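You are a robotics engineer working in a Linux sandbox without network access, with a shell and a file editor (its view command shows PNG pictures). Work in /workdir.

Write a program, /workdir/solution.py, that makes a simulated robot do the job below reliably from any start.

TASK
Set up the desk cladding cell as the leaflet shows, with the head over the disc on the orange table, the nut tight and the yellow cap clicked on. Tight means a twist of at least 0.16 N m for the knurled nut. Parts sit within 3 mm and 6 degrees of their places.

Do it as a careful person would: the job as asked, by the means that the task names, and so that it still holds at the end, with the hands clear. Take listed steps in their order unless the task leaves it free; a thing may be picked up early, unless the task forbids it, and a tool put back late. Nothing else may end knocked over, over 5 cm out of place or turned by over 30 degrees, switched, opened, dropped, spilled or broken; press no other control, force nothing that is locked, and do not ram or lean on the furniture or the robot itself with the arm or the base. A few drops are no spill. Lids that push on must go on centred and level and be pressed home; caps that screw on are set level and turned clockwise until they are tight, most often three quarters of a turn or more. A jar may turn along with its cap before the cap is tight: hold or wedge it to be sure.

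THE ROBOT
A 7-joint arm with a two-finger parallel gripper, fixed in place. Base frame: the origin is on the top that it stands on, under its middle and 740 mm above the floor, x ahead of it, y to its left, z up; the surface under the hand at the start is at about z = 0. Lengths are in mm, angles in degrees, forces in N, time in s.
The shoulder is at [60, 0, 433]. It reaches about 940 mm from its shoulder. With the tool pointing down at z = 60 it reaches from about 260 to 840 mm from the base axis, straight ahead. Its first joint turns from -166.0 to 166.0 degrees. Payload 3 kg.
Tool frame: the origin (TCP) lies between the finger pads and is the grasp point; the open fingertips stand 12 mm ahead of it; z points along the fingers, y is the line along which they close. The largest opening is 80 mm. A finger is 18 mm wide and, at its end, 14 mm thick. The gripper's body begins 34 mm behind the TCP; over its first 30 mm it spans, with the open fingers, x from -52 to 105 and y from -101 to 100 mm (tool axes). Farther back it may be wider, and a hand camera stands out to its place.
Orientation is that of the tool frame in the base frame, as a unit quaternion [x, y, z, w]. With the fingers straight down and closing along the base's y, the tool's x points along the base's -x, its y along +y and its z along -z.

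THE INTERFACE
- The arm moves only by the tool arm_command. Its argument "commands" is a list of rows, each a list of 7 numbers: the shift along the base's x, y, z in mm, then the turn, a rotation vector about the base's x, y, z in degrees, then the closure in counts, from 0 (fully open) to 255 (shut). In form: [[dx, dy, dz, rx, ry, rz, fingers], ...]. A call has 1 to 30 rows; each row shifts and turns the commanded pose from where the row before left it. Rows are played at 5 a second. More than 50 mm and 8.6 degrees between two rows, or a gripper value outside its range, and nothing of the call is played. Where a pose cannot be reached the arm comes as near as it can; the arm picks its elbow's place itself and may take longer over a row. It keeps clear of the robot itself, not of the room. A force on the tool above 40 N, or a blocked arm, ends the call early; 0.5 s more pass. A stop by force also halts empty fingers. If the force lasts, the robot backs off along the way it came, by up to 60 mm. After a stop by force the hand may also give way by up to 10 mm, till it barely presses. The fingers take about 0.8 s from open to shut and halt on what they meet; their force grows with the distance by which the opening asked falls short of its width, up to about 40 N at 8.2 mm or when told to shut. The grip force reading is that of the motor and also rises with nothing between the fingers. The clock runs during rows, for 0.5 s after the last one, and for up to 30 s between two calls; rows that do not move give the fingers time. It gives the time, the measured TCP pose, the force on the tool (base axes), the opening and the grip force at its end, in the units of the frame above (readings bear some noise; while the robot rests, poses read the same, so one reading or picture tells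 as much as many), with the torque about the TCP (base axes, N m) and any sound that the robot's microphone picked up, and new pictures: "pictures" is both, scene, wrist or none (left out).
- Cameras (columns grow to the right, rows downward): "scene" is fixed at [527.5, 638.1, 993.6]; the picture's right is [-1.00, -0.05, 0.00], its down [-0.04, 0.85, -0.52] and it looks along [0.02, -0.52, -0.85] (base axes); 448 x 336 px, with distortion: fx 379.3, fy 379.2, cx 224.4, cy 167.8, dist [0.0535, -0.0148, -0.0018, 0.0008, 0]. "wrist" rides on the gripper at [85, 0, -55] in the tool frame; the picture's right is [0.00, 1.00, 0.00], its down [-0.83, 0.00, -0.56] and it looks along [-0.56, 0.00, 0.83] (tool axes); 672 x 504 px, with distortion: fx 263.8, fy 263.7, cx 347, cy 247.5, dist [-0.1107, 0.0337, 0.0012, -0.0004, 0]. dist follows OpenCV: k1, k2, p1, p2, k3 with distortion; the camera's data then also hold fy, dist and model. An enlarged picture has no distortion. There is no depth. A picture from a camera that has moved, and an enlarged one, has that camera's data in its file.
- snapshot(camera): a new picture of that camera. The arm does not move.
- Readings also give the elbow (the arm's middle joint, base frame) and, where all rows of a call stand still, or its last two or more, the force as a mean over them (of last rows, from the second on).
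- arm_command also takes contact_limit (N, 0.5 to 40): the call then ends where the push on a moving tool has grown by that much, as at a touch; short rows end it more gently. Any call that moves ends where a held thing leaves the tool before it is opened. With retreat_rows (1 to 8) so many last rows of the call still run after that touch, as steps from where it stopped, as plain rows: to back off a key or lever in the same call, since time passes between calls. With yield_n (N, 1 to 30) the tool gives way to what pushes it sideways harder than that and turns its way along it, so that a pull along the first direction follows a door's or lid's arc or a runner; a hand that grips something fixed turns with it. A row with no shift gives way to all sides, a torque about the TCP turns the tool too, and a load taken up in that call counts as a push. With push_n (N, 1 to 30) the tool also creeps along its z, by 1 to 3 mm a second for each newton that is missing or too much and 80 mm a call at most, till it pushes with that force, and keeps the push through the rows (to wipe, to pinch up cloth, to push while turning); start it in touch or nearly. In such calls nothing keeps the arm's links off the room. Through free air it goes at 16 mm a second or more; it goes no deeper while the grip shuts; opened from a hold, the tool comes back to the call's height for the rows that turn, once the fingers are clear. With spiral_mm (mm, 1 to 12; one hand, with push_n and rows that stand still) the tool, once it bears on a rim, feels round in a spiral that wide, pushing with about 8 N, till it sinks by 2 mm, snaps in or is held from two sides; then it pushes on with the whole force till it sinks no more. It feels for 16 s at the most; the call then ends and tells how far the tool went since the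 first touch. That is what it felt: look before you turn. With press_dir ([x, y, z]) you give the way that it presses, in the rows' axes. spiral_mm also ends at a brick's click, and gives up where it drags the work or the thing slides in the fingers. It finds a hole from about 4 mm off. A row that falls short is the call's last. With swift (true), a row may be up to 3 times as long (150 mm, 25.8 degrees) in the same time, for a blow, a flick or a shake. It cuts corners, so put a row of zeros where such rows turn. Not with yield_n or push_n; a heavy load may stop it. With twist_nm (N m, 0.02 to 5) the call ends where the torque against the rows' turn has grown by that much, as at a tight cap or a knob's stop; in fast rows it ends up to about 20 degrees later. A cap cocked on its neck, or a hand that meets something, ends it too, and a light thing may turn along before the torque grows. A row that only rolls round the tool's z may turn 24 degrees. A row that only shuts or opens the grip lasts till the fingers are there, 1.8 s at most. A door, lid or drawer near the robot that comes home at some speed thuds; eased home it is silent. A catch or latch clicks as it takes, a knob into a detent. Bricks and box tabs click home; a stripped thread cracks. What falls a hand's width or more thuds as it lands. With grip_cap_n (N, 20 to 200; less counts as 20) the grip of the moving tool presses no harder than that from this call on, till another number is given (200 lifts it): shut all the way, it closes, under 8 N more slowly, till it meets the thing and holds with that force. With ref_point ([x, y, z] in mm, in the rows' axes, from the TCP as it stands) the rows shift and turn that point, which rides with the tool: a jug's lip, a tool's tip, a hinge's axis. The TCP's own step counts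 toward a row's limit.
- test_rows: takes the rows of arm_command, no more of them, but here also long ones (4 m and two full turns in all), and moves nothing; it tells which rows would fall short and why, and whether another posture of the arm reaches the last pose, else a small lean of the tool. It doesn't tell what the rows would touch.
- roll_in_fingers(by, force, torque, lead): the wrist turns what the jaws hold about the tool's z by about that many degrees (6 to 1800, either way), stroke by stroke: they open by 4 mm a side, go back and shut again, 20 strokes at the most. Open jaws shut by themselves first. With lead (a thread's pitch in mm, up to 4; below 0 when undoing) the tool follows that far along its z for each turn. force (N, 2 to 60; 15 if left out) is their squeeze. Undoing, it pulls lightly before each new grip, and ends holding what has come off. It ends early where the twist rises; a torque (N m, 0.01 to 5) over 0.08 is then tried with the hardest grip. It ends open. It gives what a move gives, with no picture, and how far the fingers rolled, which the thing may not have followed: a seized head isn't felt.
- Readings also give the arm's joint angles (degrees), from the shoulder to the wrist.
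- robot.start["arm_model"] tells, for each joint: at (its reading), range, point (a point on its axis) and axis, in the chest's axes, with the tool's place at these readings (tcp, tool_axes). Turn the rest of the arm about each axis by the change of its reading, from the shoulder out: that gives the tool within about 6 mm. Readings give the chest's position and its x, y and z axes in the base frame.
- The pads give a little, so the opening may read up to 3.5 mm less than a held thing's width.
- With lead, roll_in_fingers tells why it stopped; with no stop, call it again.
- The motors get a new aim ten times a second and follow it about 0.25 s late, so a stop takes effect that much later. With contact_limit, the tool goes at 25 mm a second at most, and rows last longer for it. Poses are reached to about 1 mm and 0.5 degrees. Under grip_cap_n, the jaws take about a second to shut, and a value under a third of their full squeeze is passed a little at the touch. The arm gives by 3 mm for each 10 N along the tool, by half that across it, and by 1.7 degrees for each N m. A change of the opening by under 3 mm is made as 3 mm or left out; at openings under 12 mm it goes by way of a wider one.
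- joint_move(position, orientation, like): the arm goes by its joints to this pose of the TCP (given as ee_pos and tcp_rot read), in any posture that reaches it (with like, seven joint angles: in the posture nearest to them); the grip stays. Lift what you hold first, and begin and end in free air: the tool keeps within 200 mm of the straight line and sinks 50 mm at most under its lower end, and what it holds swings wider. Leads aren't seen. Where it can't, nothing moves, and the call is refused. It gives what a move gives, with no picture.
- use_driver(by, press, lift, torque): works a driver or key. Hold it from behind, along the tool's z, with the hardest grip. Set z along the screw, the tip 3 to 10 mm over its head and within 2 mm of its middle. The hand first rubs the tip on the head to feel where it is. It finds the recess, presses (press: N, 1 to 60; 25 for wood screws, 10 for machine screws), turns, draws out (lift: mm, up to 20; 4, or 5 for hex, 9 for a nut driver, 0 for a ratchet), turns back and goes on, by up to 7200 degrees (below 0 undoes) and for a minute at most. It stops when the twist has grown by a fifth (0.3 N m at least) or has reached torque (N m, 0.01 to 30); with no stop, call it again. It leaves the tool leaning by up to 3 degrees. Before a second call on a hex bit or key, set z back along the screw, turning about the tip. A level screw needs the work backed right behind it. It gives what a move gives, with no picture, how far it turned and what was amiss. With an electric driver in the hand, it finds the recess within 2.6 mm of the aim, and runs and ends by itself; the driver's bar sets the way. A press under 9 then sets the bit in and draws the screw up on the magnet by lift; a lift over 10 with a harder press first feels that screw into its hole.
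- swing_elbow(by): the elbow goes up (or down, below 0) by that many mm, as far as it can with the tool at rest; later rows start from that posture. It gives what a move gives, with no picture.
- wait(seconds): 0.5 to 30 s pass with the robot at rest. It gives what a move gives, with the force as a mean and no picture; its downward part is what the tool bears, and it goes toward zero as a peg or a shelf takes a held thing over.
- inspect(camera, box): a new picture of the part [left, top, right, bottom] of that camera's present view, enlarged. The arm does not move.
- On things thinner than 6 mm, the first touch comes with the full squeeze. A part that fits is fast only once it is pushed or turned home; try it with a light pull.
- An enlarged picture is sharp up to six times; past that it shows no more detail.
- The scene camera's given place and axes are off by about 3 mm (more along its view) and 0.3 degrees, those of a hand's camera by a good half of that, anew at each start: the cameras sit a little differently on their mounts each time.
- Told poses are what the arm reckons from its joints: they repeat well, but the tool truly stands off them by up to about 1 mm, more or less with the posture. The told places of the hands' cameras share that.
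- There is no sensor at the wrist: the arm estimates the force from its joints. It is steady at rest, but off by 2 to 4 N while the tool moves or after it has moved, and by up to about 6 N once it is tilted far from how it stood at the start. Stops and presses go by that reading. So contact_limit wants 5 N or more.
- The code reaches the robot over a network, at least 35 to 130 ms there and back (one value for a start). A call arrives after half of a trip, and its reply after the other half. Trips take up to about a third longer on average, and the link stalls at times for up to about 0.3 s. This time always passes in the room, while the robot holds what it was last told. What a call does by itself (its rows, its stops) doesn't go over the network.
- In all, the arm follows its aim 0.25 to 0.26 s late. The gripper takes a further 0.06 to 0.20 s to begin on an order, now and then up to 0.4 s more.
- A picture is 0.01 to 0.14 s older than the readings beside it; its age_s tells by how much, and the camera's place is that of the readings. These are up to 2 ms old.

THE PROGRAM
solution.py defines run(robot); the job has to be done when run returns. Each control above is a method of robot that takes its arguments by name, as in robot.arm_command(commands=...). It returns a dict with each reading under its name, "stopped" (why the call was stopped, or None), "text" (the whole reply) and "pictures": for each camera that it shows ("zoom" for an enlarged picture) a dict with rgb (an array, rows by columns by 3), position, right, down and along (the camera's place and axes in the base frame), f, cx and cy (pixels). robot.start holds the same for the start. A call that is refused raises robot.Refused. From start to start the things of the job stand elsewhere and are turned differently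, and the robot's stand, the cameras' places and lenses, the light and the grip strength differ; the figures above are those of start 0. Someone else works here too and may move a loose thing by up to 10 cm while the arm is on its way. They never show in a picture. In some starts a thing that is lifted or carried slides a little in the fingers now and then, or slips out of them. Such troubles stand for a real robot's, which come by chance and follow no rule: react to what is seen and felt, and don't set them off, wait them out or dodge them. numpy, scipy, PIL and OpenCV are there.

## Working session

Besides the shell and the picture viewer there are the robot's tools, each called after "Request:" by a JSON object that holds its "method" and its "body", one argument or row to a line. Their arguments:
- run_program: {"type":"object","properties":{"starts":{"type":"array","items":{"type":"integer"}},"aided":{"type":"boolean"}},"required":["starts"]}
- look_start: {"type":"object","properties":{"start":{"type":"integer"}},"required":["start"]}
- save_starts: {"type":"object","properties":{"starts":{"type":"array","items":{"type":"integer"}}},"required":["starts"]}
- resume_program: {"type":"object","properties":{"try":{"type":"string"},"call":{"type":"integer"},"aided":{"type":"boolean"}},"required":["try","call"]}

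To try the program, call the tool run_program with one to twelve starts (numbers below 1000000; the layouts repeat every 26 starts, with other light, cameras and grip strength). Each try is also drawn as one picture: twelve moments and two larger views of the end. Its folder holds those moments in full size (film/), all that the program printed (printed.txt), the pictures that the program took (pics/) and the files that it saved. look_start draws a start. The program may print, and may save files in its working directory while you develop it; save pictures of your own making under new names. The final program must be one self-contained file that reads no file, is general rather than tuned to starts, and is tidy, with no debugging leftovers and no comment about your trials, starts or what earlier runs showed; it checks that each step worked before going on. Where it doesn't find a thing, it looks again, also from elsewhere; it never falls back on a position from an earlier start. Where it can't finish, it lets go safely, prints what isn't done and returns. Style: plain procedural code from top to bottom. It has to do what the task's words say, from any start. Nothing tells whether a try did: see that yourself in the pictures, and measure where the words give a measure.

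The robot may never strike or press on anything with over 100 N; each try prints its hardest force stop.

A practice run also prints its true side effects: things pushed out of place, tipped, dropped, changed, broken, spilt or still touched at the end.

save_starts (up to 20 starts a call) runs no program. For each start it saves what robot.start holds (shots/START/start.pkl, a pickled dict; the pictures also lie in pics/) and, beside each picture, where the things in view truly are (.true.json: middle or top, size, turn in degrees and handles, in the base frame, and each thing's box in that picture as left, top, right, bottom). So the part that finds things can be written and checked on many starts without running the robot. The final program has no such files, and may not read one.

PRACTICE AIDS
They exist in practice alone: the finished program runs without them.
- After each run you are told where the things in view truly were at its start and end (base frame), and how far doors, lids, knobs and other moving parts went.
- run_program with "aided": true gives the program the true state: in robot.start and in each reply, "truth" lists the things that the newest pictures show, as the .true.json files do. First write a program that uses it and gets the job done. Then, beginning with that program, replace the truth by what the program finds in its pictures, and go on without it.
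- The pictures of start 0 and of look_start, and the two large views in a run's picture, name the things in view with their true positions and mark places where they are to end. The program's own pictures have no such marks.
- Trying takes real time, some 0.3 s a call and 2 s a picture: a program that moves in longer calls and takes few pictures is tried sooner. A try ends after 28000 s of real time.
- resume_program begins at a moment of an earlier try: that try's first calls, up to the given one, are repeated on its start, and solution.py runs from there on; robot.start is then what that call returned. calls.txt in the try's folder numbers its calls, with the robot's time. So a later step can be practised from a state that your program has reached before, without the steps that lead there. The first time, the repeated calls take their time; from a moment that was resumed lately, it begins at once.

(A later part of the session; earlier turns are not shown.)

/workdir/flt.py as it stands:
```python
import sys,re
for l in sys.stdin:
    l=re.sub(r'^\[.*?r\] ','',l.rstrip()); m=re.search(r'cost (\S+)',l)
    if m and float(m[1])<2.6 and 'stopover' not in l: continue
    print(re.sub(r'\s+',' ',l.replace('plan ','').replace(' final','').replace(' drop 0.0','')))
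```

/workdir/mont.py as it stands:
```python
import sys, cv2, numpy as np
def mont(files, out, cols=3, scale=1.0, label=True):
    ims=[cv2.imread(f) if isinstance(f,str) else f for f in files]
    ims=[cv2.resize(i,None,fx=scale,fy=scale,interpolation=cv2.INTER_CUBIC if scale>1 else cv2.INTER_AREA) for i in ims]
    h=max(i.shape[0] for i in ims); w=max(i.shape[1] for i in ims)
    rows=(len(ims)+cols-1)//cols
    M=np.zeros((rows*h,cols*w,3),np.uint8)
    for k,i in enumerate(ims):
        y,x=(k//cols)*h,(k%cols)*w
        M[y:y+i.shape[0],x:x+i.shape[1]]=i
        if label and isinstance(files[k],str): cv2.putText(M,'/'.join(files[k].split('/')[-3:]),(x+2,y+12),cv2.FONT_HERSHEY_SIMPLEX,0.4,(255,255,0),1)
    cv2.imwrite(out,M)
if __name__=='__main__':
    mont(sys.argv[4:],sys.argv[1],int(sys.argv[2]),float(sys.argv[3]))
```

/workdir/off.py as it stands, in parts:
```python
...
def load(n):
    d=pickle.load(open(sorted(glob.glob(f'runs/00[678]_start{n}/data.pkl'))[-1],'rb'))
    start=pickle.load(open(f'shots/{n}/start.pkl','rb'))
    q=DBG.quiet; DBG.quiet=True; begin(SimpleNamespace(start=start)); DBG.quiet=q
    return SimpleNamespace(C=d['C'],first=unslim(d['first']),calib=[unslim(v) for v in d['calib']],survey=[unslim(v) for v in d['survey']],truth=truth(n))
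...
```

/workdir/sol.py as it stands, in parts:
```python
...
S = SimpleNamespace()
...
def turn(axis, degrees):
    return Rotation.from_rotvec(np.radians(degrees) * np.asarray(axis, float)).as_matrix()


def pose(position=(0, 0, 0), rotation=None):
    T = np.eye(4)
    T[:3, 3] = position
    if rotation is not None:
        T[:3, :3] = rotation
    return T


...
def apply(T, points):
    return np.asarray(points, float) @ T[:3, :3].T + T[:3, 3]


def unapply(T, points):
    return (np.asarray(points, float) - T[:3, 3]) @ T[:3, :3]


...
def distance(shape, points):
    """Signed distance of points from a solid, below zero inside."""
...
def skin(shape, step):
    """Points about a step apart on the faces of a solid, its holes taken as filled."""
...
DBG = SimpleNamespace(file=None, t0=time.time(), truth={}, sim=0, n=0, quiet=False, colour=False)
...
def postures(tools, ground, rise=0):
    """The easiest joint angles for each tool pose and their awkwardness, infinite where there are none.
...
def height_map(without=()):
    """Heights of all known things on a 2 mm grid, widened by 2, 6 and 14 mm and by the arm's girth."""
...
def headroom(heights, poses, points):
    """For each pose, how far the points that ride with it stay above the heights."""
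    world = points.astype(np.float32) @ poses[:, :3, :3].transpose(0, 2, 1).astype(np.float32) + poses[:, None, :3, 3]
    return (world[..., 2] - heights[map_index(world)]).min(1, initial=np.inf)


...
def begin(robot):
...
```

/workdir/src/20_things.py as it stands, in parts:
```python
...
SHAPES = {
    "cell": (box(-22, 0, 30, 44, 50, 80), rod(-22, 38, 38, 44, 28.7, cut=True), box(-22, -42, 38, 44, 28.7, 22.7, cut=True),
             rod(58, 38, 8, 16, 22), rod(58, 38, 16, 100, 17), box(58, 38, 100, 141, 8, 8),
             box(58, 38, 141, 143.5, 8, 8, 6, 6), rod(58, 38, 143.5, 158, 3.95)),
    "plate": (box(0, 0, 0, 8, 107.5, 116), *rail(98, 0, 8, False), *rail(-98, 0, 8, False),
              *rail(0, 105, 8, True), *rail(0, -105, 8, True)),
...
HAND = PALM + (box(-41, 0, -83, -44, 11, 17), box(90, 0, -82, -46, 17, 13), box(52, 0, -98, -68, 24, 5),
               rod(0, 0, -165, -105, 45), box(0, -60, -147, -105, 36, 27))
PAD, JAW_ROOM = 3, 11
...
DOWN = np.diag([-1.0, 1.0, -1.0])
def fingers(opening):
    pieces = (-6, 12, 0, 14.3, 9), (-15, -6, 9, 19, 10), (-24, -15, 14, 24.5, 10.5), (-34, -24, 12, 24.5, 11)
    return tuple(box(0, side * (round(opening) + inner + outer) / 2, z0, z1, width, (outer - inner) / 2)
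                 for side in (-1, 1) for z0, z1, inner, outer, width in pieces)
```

View /workdir/tmp/m.png

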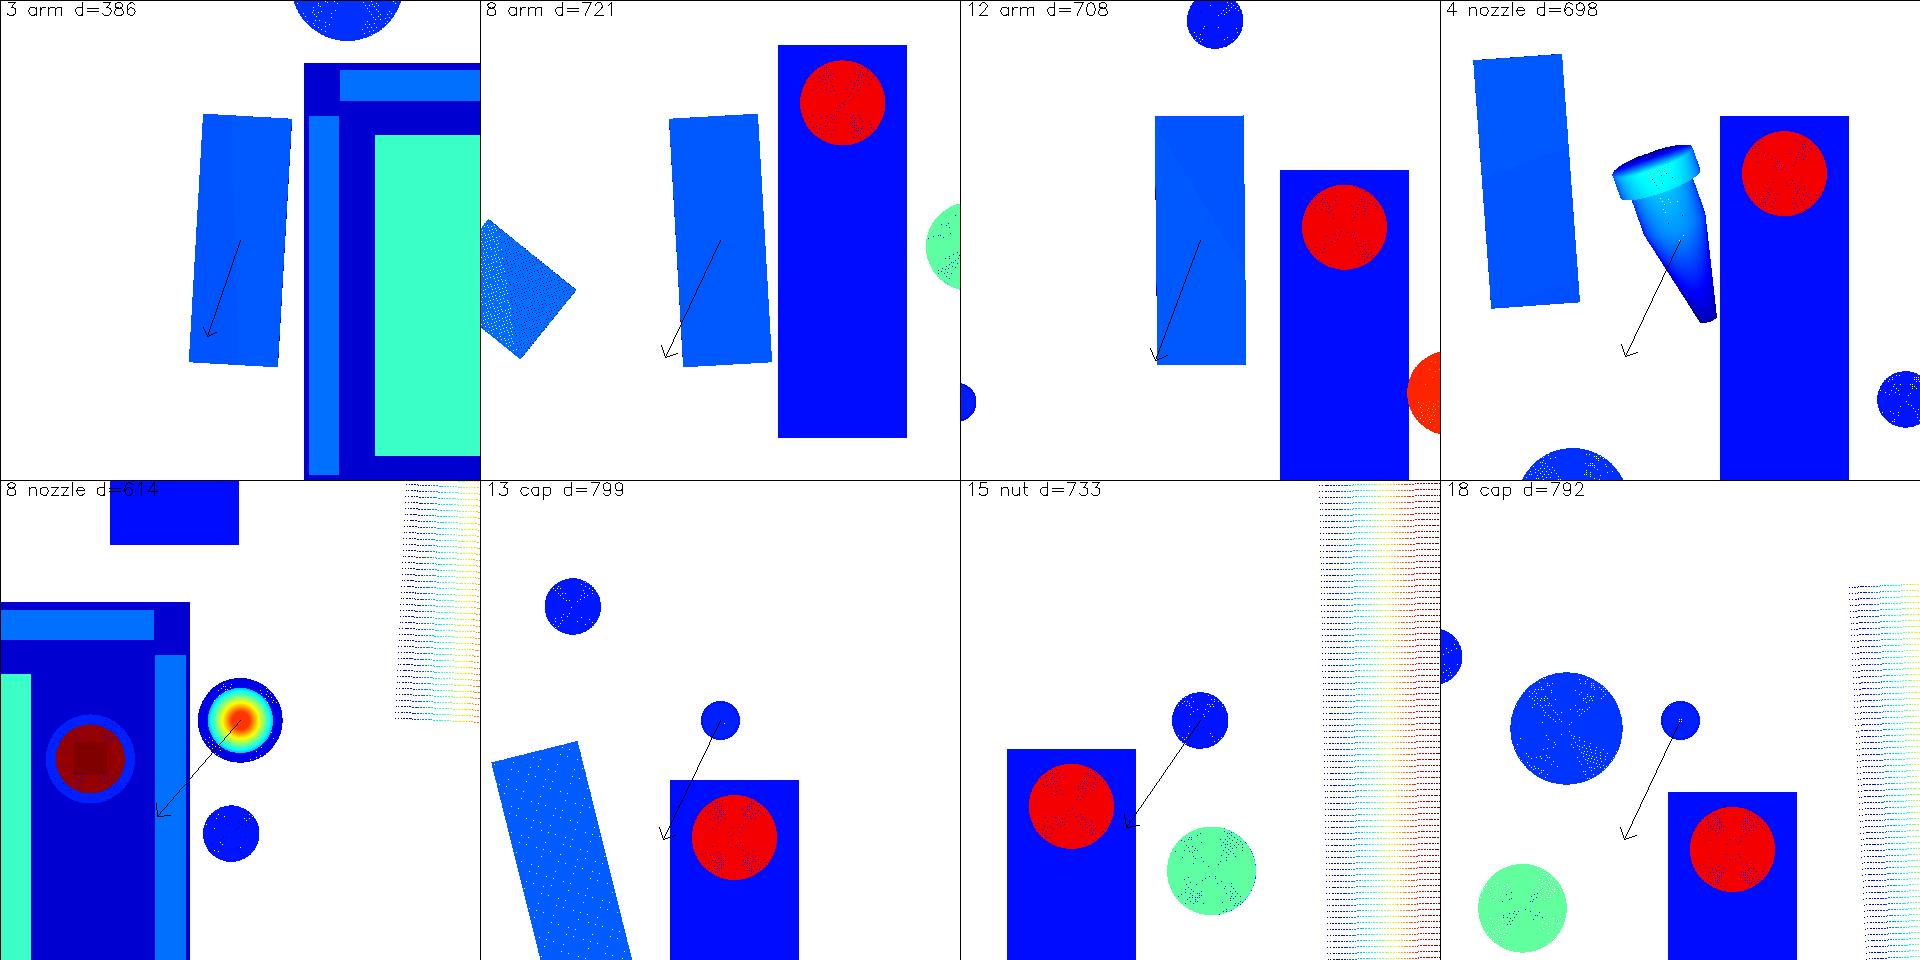

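```bash
cd /workdir
cat > t6.py <<'EOF'
from off import *
def brute(n,name,zs,width,gone):
    start=pickle.load(open(f'shots/{n}/start.pkl','rb')); DBG.quiet=True; begin(SimpleNamespace(start=start))
    S.things=pickle.load(open(f'tmp/things{n}.pkl','rb')); T=S.things[name]
    for g in gone: S.things.pop(g)
    ground=height_map([name]); L=[];tools=[]
    obs=np.concatenate([apply(P,skin(SHAPES[k],3)) for k,P in S.things.items() if k!=name]); obs=obs[(np.linalg.norm(obs-T[:3,3],axis=1)<220)&(obs[:,2]>5)]
    m=(80-width)/2-5
    for z in zs:
      for yaw in range(0,360,5):
        for lean in range(-40,41,5):
            for dy in (0,m,-m):
                L.append((z,yaw,lean,dy)); tools.append(T@pose([0,0,z],turn(Z,yaw)@turn(Y,lean)@DOWN)@pose([0,dy,-PAD]))
    tools=np.array(tools); L=np.array(L)
    ok=headroom(ground.bare,tools,skin(HAND,12))>0; tools,L=tools[ok],L[ok]
    q,c=postures(tools,ground,40); ok=np.isfinite(c); tools,L,c=tools[ok],L[ok],c[ok]
    res=[]
    for t,l,cc in zip(tools,L,c):
        f=fingers(80 if l[3] else width+11)
        d=distance(HAND+f,unapply(t,obs)).min(); low=apply(t,skin(f,6))[:,2].min()
        if low>1.4: res.append((d,*l,cc))
    res=np.array(res); print(n,name,len(res))
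    for sel in (res[:,4]==0,res[:,4]!=0) if len(res) else []:
        r=res[sel]; print(r[np.argsort(-r[:,0])[:3]].round(1).tolist())
brute(13,'cap',(11.5,15,18),19,['arm','nut','disc','block','collar','body','lens','nozzle'])
brute(18,'cap',(11.5,15,18),19,['arm','nut','disc','block','collar','body','lens','nozzle'])
brute(15,'nut',(11.5,15),27.7,['arm','disc','block','collar'])
EOF
python3 t6.py
```

```text
13 cap 17
[]
[[4.8, 18.0, 0.0, -5.0, 25.5, 0.6], [4.1, 15.0, 0.0, -5.0, 25.5, 0.9], [3.8, 18.0, 355.0, -5.0, 25.5, 1.2]]
18 cap 168
[[6.4, 18.0, 115.0, 40.0, 0.0, 0.4], [6.4, 18.0, 115.0, 35.0, 0.0, 0.2], [6.3, 18.0, 120.0, 40.0, 0.0, 0.3]]
[[12.2, 18.0, 30.0, -5.0, 25.5, 0.0], [11.5, 15.0, 30.0, -5.0, 25.5, 0.0], [10.9, 18.0, 210.0, 5.0, -25.5, 0.9]]
15 nut 194
[[4.2, 15.0, 345.0, 0.0, 0.0, 0.0], [4.2, 15.0, 350.0, 0.0, 0.0, 0.0], [4.2, 15.0, 355.0, 0.0, 0.0, 0.0]]
[[8.5, 15.0, 225.0, -10.0, -21.2, 0.1], [8.2, 15.0, 220.0, -5.0, -21.2, 0.0], [7.4, 15.0, 230.0, -10.0, -21.2, 0.0]]
```

```bash
cd /workdir && ls && wc -l src/* && cat build.py && cat src/05_debug.py
```

```text
build.py
build.sh
cellpar.pkl
cellpar2.pkl
dimfit.py
e1.py
e2.py
e3.py
e4.py
fit2.py
fitcell.py
flt.py
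geo.py
kin.py
mkthings.py
mont.py
off.py
pics
runs
shots
sol.py
solution.py
src
start0
t1.py
t2.py
t3.py
t4.py
t5.py
t6.py
tmp
tri.py
xlib.py
   23 src/05_debug.py
  201 src/10_geometry.py
  103 src/20_things.py
  232 src/30_arm.py
   97 src/40_pictures.py
  222 src/50_fitting.py
  104 src/60_planning.py
  982 total
import sys,glob,re
final='final' in sys.argv
extra=[a for a in sys.argv[1:] if a.endswith('.py')]
fs=sorted(f for f in glob.glob('/workdir/src/[1-9]*.py'))
if not final: fs.insert(1,'/workdir/src/05_debug.py')
t=''.join(open(f).read() for f in fs+extra)
if final: t=''.join(l for l in t.splitlines(True) if '#DBG' not in l)
open('/workdir/solution.py','w').write(t.rstrip()+'\n')
if not final and not extra: open('/workdir/sol.py','w').write(t)
# ---- debugging aids, left out of the final build
import os, pickle, time
np.set_printoptions(precision=2, suppress=True, linewidth=220)
DBG = SimpleNamespace(file=None, t0=time.time(), truth={}, sim=0, n=0, quiet=False, colour=False)
def log(*a):
    if DBG.quiet: return
    if DBG.file is None: DBG.file = open("log.txt", "w")
    print(f"[{DBG.sim:.0f}s {time.time()-DBG.t0:.0f}r]", *[round(float(x), 2) if isinstance(x, (float, np.floating)) else x for x in a], file=DBG.file, flush=True)
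def dbg_reply(r):
    DBG.sim = r["time"]; DBG.n += 1
    odd = [l for l in r["text"].split("\n") if l.split(":")[0] not in ("time", "ee_pos", "tcp_rot", "force", "moment", "opening", "grip_force", "joint angles", "elbow", "chest position", "chest axes", "joints allow a turn about the tool's z of", "mean force")]
    log("   .", r["ee_pos"], "F", r["force"], "op", r["opening"], r["grip_force"], "q", np.round(r["joint angles"]).astype(int), *odd)
    seen = {}
    for t in r.get("truth", []):
        k = t["name"]; seen[k] = seen.get(k, 0) + 1; k += str(seen[k])
        old = DBG.truth.get(k)
        if old and "panel" not in k and (np.linalg.norm(np.subtract(old["centre"], t["centre"])) > 1.5 or abs(old["tilt"] - t["tilt"]) > 1):
            log("      truth", t["name"], t["centre"], "yaw", t["yaw"], "tilt", t["tilt"])
        DBG.truth[k] = t
def dump(name, what):
    pickle.dump(what, open(name + ".pkl", "wb"))
```

```bash
cd /workdir && cat src/10_geometry.py src/20_things.py
```

```text
"""Sets up the desk cladding cell in the leaflet's order.

Every thing is a solid made of boxes and rods. Its edges are fitted to the hand camera's pictures,
grasps and paths are checked against a height map of the desk, and each part is measured once more
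in the hand, over its place, and after it is let go. Lengths are in mm; poses are 4 x 4 matrices.
"""
from collections import namedtuple
from functools import lru_cache
from itertools import islice
from types import SimpleNamespace

import cv2
import numpy as np
from scipy.fft import fft2, ifft2
from scipy.linalg import block_diag
from scipy.ndimage import gaussian_filter
from scipy.spatial.transform import Rotation


class Trouble(Exception):
    """A step did not go as it should."""


Seat = namedtuple("Seat", "host at depth drop")
S = SimpleNamespace()
X, Y, Z = np.eye(3)


# ---------------------------------------------------------------- poses and solids

def turn(axis, degrees):
    return Rotation.from_rotvec(np.radians(degrees) * np.asarray(axis, float)).as_matrix()


def pose(position=(0, 0, 0), rotation=None):
    T = np.eye(4)
    T[:3, 3] = position
    if rotation is not None:
        T[:3, :3] = rotation
    return T


def nudge(step):
    """The pose of a small step: a shift, then a rotation vector in degrees."""
    return pose(step[:3], turn(step[3:], 1))


def about(centre, step):
    return pose(centre) @ nudge(step) @ pose(-centre)


def lifted(T, height):
    return pose(Z * height) @ T


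def apply(T, points):
    return np.asarray(points, float) @ T[:3, :3].T + T[:3, 3]


def unapply(T, points):
    return (np.asarray(points, float) - T[:3, 3]) @ T[:3, :3]


def unit(v):
    return v / (np.linalg.norm(v, axis=-1, keepdims=True) + 1e-9)


def angle(u, v):
    return np.degrees(np.arccos(np.clip(unit(u) @ unit(v), -1, 1)))


def rotation_between(A, B):
    """The rotation vector, in degrees and base axes, that turns pose A into pose B."""
    return Rotation.from_matrix(B[:3, :3] @ A[:3, :3].T).as_rotvec(degrees=True)


def swing(u, v):
    """The least rotation that takes direction u to direction v."""
    axis = np.cross(u, v)
    if np.linalg.norm(axis) < 1e-6:
        axis = np.cross(u, X if abs(u[0]) < 0.9 else Y)
    return turn(unit(axis), angle(u, v))


def box(x, y, z0, z1, a, b, a1=None, b1=None, cut=False):
    """An upright box with half sizes a, b at its foot and a1, b1 at its top; a cut one is a hole."""
    return False, x, y, z0, z1, a, b, a1 or a, b1 or b, cut


def rod(x, y, z0, z1, r, r1=None, cut=False):
    return True, x, y, z0, z1, r, r, r1 or r, r1 or r, cut


def distance(shape, points):
    """Signed distance of points from a solid, below zero inside."""
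    x, y, z = np.moveaxis(np.asarray(points, np.float32), -1, 0)
    solid = np.full(x.shape, 1e4, np.float32)
    hollow = solid.copy()
    for is_rod, cx, cy, z0, z1, a, b, a1, b1, cut in shape:
        dz = np.maximum(z0 - z, z - z1)
        if (a, b) != (a1, b1):
            share = np.clip((z - z0) / (z1 - z0), 0, 1)
            a, b = a + (a1 - a) * share, b + (b1 - b) * share
        if is_rod:
            side = np.hypot(x - cx, y - cy) - a
            outside = np.maximum(side, 0) ** 2
        else:
            dx, dy = np.abs(x - cx) - a, np.abs(y - cy) - b
            side, outside = np.maximum(dx, dy), np.maximum(dx, 0) ** 2 + np.maximum(dy, 0) ** 2
        d = np.sqrt(outside + np.maximum(dz, 0) ** 2) + np.minimum(np.maximum(side, dz), 0)
        if cut:
            hollow = np.minimum(hollow, d)
        else:
            solid = np.minimum(solid, d)
    return np.maximum(solid, -hollow)


@lru_cache(None)
def skin(shape, step):
    """Points about a step apart on the faces of a solid, its holes taken as filled."""
    def spread(lo, hi):
        return np.linspace(lo, hi, int(np.ceil((hi - lo) / step)) + 1)

    points = []
    for is_rod, x, y, z0, z1, a0, b0, a1, b1, cut in shape:
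        for z in [] if cut else spread(z0, z1):
            a, b = np.interp(z, (z0, z1), (a0, a1)), np.interp(z, (z0, z1), (b0, b1))
            if is_rod:
                rings = [(r, spread(0, 2 * np.pi * r) / r) for r in (spread(0.1, a) if z in (z0, z1) else [a])]
                u, v = np.concatenate([[r * np.cos(phi), r * np.sin(phi)] for r, phi in rings], 1)
            else:
                u, v = np.meshgrid(spread(-a, a), spread(-b, b))
                keep = (np.abs(u) == a) | (np.abs(v) == b) | (z in (z0, z1))
                u, v = u[keep], v[keep]
            points.append(np.stack([x + u, y + v, np.full(len(u), z)], 1))
    return np.concatenate(points)


@lru_cache(None)
def middle(shape):
    points = skin(shape, 6)
    return (points.min(0) + points.max(0)) / 2


@lru_cache(None)
def radius(shape):
    return np.linalg.norm(skin(shape, 6) - middle(shape), axis=1).max()


def hidden(shape, points, eye):
    """Which points the solid hides from the eye, all in the solid's own frame."""
    length = np.linalg.norm(eye - points, axis=1)
    ray = unit(eye - points)
    along = np.full(len(points), 0.5)
    hit = np.zeros(len(points), bool)
    live = np.arange(len(points))
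    for _ in range(70):
        if not len(live):
            break
        d = distance(shape, points[live] + ray[live] * along[live, None])
        hit[live[d < -0.2]] = True
        along[live] += np.maximum(d, np.minimum(0.5 + 0.1 * along[live], 2))
        live = live[(d >= -0.2) & (along[live] < length[live])]
    return hit


def edges(shape, eye, step):
    """Points on the edges and outlines of a solid that the eye sees, and the edges' directions."""
    points, directions = [], []

    def add_line(p, q):
        p, q = np.array(p, float), np.array(q, float)
        n = int(np.clip(np.linalg.norm(q - p) / step, 1, 50))
        points.append(p + (np.arange(n)[:, None] + 0.5) / n * (q - p))
        directions.append(np.tile(unit(q - p), (n, 1)))

    for is_rod, x, y, z0, z1, a0, b0, a1, b1, cut in shape:
        for z, a, b in (z0, a0, b0), (z1, a1, b1):
            if is_rod:
                phi = np.linspace(0, 2 * np.pi, int(np.clip(2 * np.pi * a / step, 10, 120)), endpoint=False)
                points.append(np.stack([x + a * np.cos(phi), y + a * np.sin(phi), np.full(len(phi), z)], 1))
                directions.append(np.stack([-np.sin(phi), np.cos(phi), np.zeros(len(phi))], 1))
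            else:
                for s in -1, 1:
                    add_line([x - a, y + s * b, z], [x + a, y + s * b, z])
                    add_line([x + s * a, y - b, z], [x + s * a, y + b, z])
        if is_rod:
            ratio = (a0 + (a1 - a0) * (eye[2] - z0) / (z1 - z0)) / (np.hypot(eye[0] - x, eye[1] - y) + 1e-6)
            sides = [] if cut or abs(ratio) > 0.98 else [-np.arccos(ratio), np.arccos(ratio)]
            phi = np.arctan2(eye[1] - y, eye[0] - x) + np.array(sides)
            corners = zip(np.cos(phi), np.sin(phi))
        else:
            corners = (-1, -1), (-1, 1), (1, -1), (1, 1)
        for u, v in corners:
            add_line([x + u * a0, y + v * b0, z0], [x + u * a1, y + v * b1, z1])
    points, directions = np.concatenate(points), np.concatenate(directions)
    keep = np.abs(distance(shape, points)) < 0.15
    keep[keep] = ~hidden(shape, points[keep], eye)
    return points[keep], directions[keep]


# ---------------------------------------------------------------- the kit and the robot's hand
# The cell's frame: origin under the middle of its plate, x toward the post's side, y toward the disc's.

def rail(x, y, foot, along_x):
    def piece(z0, z1, length, width, mouth, cut):
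        sizes = (length, width, length, mouth) if along_x else (width, length, mouth, length)
        return box(x, y, foot + z0, foot + z1, *sizes, cut=cut)

    return piece(0, 16, 89.6, 7.4, 7.4, False), piece(0, 12, 86.4, 2.8, 2.8, True), piece(12, 16, 86.4, 2.8, 4.4, True)


RACK_SLOTS = [pose([15, -172 - 56 * i, 6]) for i in range(4)]
TUBE = np.array([100, 312.5, 90.5])
SHAPES = {
    "cell": (box(-22, 0, 30, 44, 50, 80), rod(-22, 38, 38, 44, 28.7, cut=True), box(-22, -42, 38, 44, 28.7, 22.7, cut=True),
             rod(58, 38, 8, 16, 22), rod(58, 38, 16, 100, 17), box(58, 38, 100, 141, 8, 8),
             box(58, 38, 141, 143.5, 8, 8, 6, 6), rod(58, 38, 143.5, 158, 3.95)),
    "plate": (box(0, 0, 0, 8, 107.5, 116), *rail(98, 0, 8, False), *rail(-98, 0, 8, False),
              *rail(0, 105, 8, True), *rail(0, -105, 8, True)),
    "rack": (box(15, -255.5, 0, 6, 95, 104.3), *(p for T in RACK_SLOTS for p in rail(*T[:3, 3], True))),
    "holder": (box(100, 243, 0, 14, 32, 98), rod(*TUBE[:2], 14, TUBE[2], 21), rod(*TUBE[:2], 14, TUBE[2], 17.2, cut=True),
               rod(100, 176.5, 4, 14, 14.6, cut=True), rod(100, 244.5, 4, 14, 11.6, cut=True)),
    "leaflet": (box(0, 0, 0, 297, 1, 210),),
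    "stand": (box(-22, 45, 60, 102, 180, 172), rod(60, 0, 102, 500, 72), box(-20, 0, 102, 250, 80, 95),
              rod(-160, 170, 102, 1000, 45)),
    "disc": (rod(0, 0, 0, 18, 27.8),),
    "block": (box(0, 0, 0, 24, 22, 28), box(0, 12, 20, 24, 13.5, 8, cut=True), box(0, -12, 20, 24, 13.5, 8, cut=True)),
    "collar": (rod(0, 0, 0, 22, 17), rod(0, 0, 0, 22, 12, cut=True)),
    "arm": (box(0, 0, 0, 22, 22, 62), box(0, 40, 0, 22, 8.35, 8.35, cut=True), rod(0, -40, 0, 22, 16.5, cut=True)),
    "nut": (rod(0, 0, 0, 15, 13.85), rod(0, 0, 0, 15, 4.3, cut=True)),
    "nozzle": (rod(0, 0, 0, 52, 4.2, 16), rod(0, 0, 52, 74, 16), rod(0, 0, 74, 86, 20.9), rod(0, 0, 56, 86, 11.9, cut=True)),
    "body": (rod(0, 0, 0, 10, 11), rod(0, 0, 10, 48, 21.9), rod(0, 0, 37, 48, 14.45, cut=True), rod(0, 0, 0, 37, 6.9, cut=True)),
    "lens": (rod(0, 0, 0, 10, 14), rod(0, 0, 10, 35, 18), rod(0, 0, 35, 44, 5.1)),
    "cap": (rod(0, 0, 0, 14.5, 9.5), rod(0, 0, 14.5, 16, 9.5, 8), rod(0, 0, 0, 11, 5.3, cut=True)),
    "guard": (box(0, 0, 0, 52, 85, 2),),
}
PANELS = ["panel 1", "panel 2", "panel 3"]
SHAPES.update({name: (box(0, 0, 0, 125, 85, 2),) for name in PANELS})
SHEETS = PANELS + ["guard"]
FIXED = ["cell", "plate", "rack", "holder"]
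ROUND = ["disc", "collar", "nut", "nozzle", "body", "lens", "cap"]
LOOSE = ["disc", "block", "collar", "arm", "nut", "nozzle", "body", "lens", "cap"]

# The ways a part can rest on the desk, as rotation vectors; upright comes first.
UPRIGHT, ON_SIDE, ON_END, ON_HEAD = (0, 0, 0), (0, 90, 0), (90, 0, 0), (0, 180, 0)
RESTS = {"disc": [UPRIGHT], "block": [UPRIGHT, ON_HEAD, ON_SIDE, ON_END], "collar": [UPRIGHT, ON_SIDE],
         "arm": [UPRIGHT, ON_SIDE], "nut": [UPRIGHT, ON_SIDE], "nozzle": [UPRIGHT, (0, 77.3, 0), ON_HEAD],
         "body": [UPRIGHT, ON_SIDE, ON_HEAD], "lens": [UPRIGHT, ON_SIDE, ON_HEAD], "cap": [UPRIGHT, ON_SIDE, ON_HEAD]}
LEANING = {"nozzle": [(0, 90, 0), (0, 102, 0)]}

# Bounds of redness, blueness and brightness against the picture's own, in logarithms.
ANY = -9, 9
COLOURS = {"disc": ((-0.05, 0.25), (-0.25, 0.05), ANY), "block": ((-0.13, 0.15), (-0.2, 0.1), (-1.1, 9)),
           "collar": ((-0.15, 0.08), (-0.08, 0.14), (-0.85, 9)), "arm": ((0.2, 9), (-0.15, 0.25), ANY),
           "nut": ((-0.05, 0.3), (-0.9, -0.1), ANY), "nozzle": ((0.07, 0.5), (-0.5, 0), ANY),
           "body": ((-9, -0.08), (0.17, 9), ANY), "lens": ((-0.18, 0.15), (-0.1, 0.22), (-9, -0.45)),
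           "cap": ((-0.05, 0.28), (-9, -0.3), ANY)}

# Where the pads' middle may hold a part: x, y, z, the turn of the jaws from the part's y, their width, and a cost.
GRIPS = {
    "disc": [(0, 0, 17, 0, 55.6, 0), (0, 0, 20.5, 0, 55.6, 0.5)],
    "block": [(0, 0, z, spin, width, cost) for z, cost in ((18, 0), (21.5, 0.3), (12, 1)) for spin, width in ((90, 44), (0, 56))],
    "collar": [(0, 0, 19, 0, 34, 0), (0, 0, 14, 0, 34, 0), (0, 0, 22, 0, 34, 0.8)],
    "arm": [(0, y, z, spin, 44, abs(y - 10) / 25 + (z - 13) / 8) for y in (10, 28, -10, 46, -30) for z in (13, 16, 22) for spin in (90, 270)],
    "nut": [(0, 0, 11.5, 0, 27.7, 0), (0, 0, 15, 0, 27.7, 0.5), (0, 0, 7.5, 0, 27.7, 0.5)],
    "nozzle": [(0, 0, 85, 0, 41.8, 0), (0, 0, 80, 0, 41.8, 0), (0, 0, 60, 0, 32, 0)],
    "body": [(0, 0, 36, 0, 43.8, 0), (0, 0, 28, 0, 43.8, 0.2), (0, 0, 44, 0, 43.8, 0.5)],
    "lens": [(0, 0, 27, 0, 36, 0), (0, 0, 23, 0, 36, 0.3), (0, 0, 33, 0, 36, 0.8)],
    "cap": [(0, 0, 11.5, 0, 19, 0), (0, 0, 15, 0, 19, 0.8), (0, 0, 7.5, 0, 19, 0.8)],
}
GRIPS.update({name: [(x, 0, SHAPES[name][0][4] - depth, 0, 4, abs(x) / 25 + (18 - depth) / 25)
                     for x in range(-70, 71, 10) for depth in (18, 9, 4)] for name in SHEETS})

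# Seats: the thing that takes a part, the part's pose on it, how far it goes in, and from how high it may be let go.
SEATS = {
    "disc": ("cell", pose([-22, 38, 38]), 6, 0), "block": ("cell", pose([-22, -42, 38], turn(Z, 90)), 6, 0),
    "collar": ("cell", pose([58, 38, 100]), 58, 12), "arm": ("cell", pose([18, 38, 122], turn(Z, -90)), 36, 0),
    "nut": ("cell", pose([58, 38, 144]), 14, 0), "nozzle": ("arm", pose([0, -40, -52]), 74, 9),
    "body": ("nozzle", pose([0, 0, 76]), 10, 0), "lens": ("body", pose([0, 0, 38]), 10, 0),
    "cap": ("lens", pose([0, 0, 35]), 9, 0),
    "panel 1": ("plate", pose([0, 105, 8]), 16, 0), "panel 2": ("plate", pose([98, 0, 8], turn(Z, 90)), 16, 0),
    "panel 3": ("plate", pose([0, -105, 8]), 16, 0), "guard": ("plate", pose([-98, 0, 8], turn(Z, 90)), 16, 9),
}
SEATS = {name: Seat(*entry) for name, entry in SEATS.items()}
IN_TUBE = Seat("holder", pose(TUBE - 74 * Z), 74, 30)
IN_RACK = [Seat("rack", slot, 16, 0) for slot in RACK_SLOTS]

WOBBLY_NOZZLE = (rod(0, 0, 0, 92, 28),)

PALM = (box(0, 0, -105, -34, 31, 101, 20, 101),)
HAND = PALM + (box(-41, 0, -83, -44, 11, 17), box(90, 0, -82, -46, 17, 13), box(52, 0, -98, -68, 24, 5),
               rod(0, 0, -165, -105, 45), box(0, -60, -147, -105, 36, 27))
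PAD, JAW_ROOM = 3, 11
REGRASP = 4
DOWN = np.diag([-1.0, 1.0, -1.0])


def fingers(opening):
    pieces = (-6, 12, 0, 14.3, 9), (-15, -6, 9, 19, 10), (-24, -15, 14, 24.5, 10.5), (-34, -24, 12, 24.5, 11)
    return tuple(box(0, side * (round(opening) + inner + outer) / 2, z0, z1, width, (outer - inner) / 2)
                 for side in (-1, 1) for z0, z1, inner, outer, width in pieces)
```

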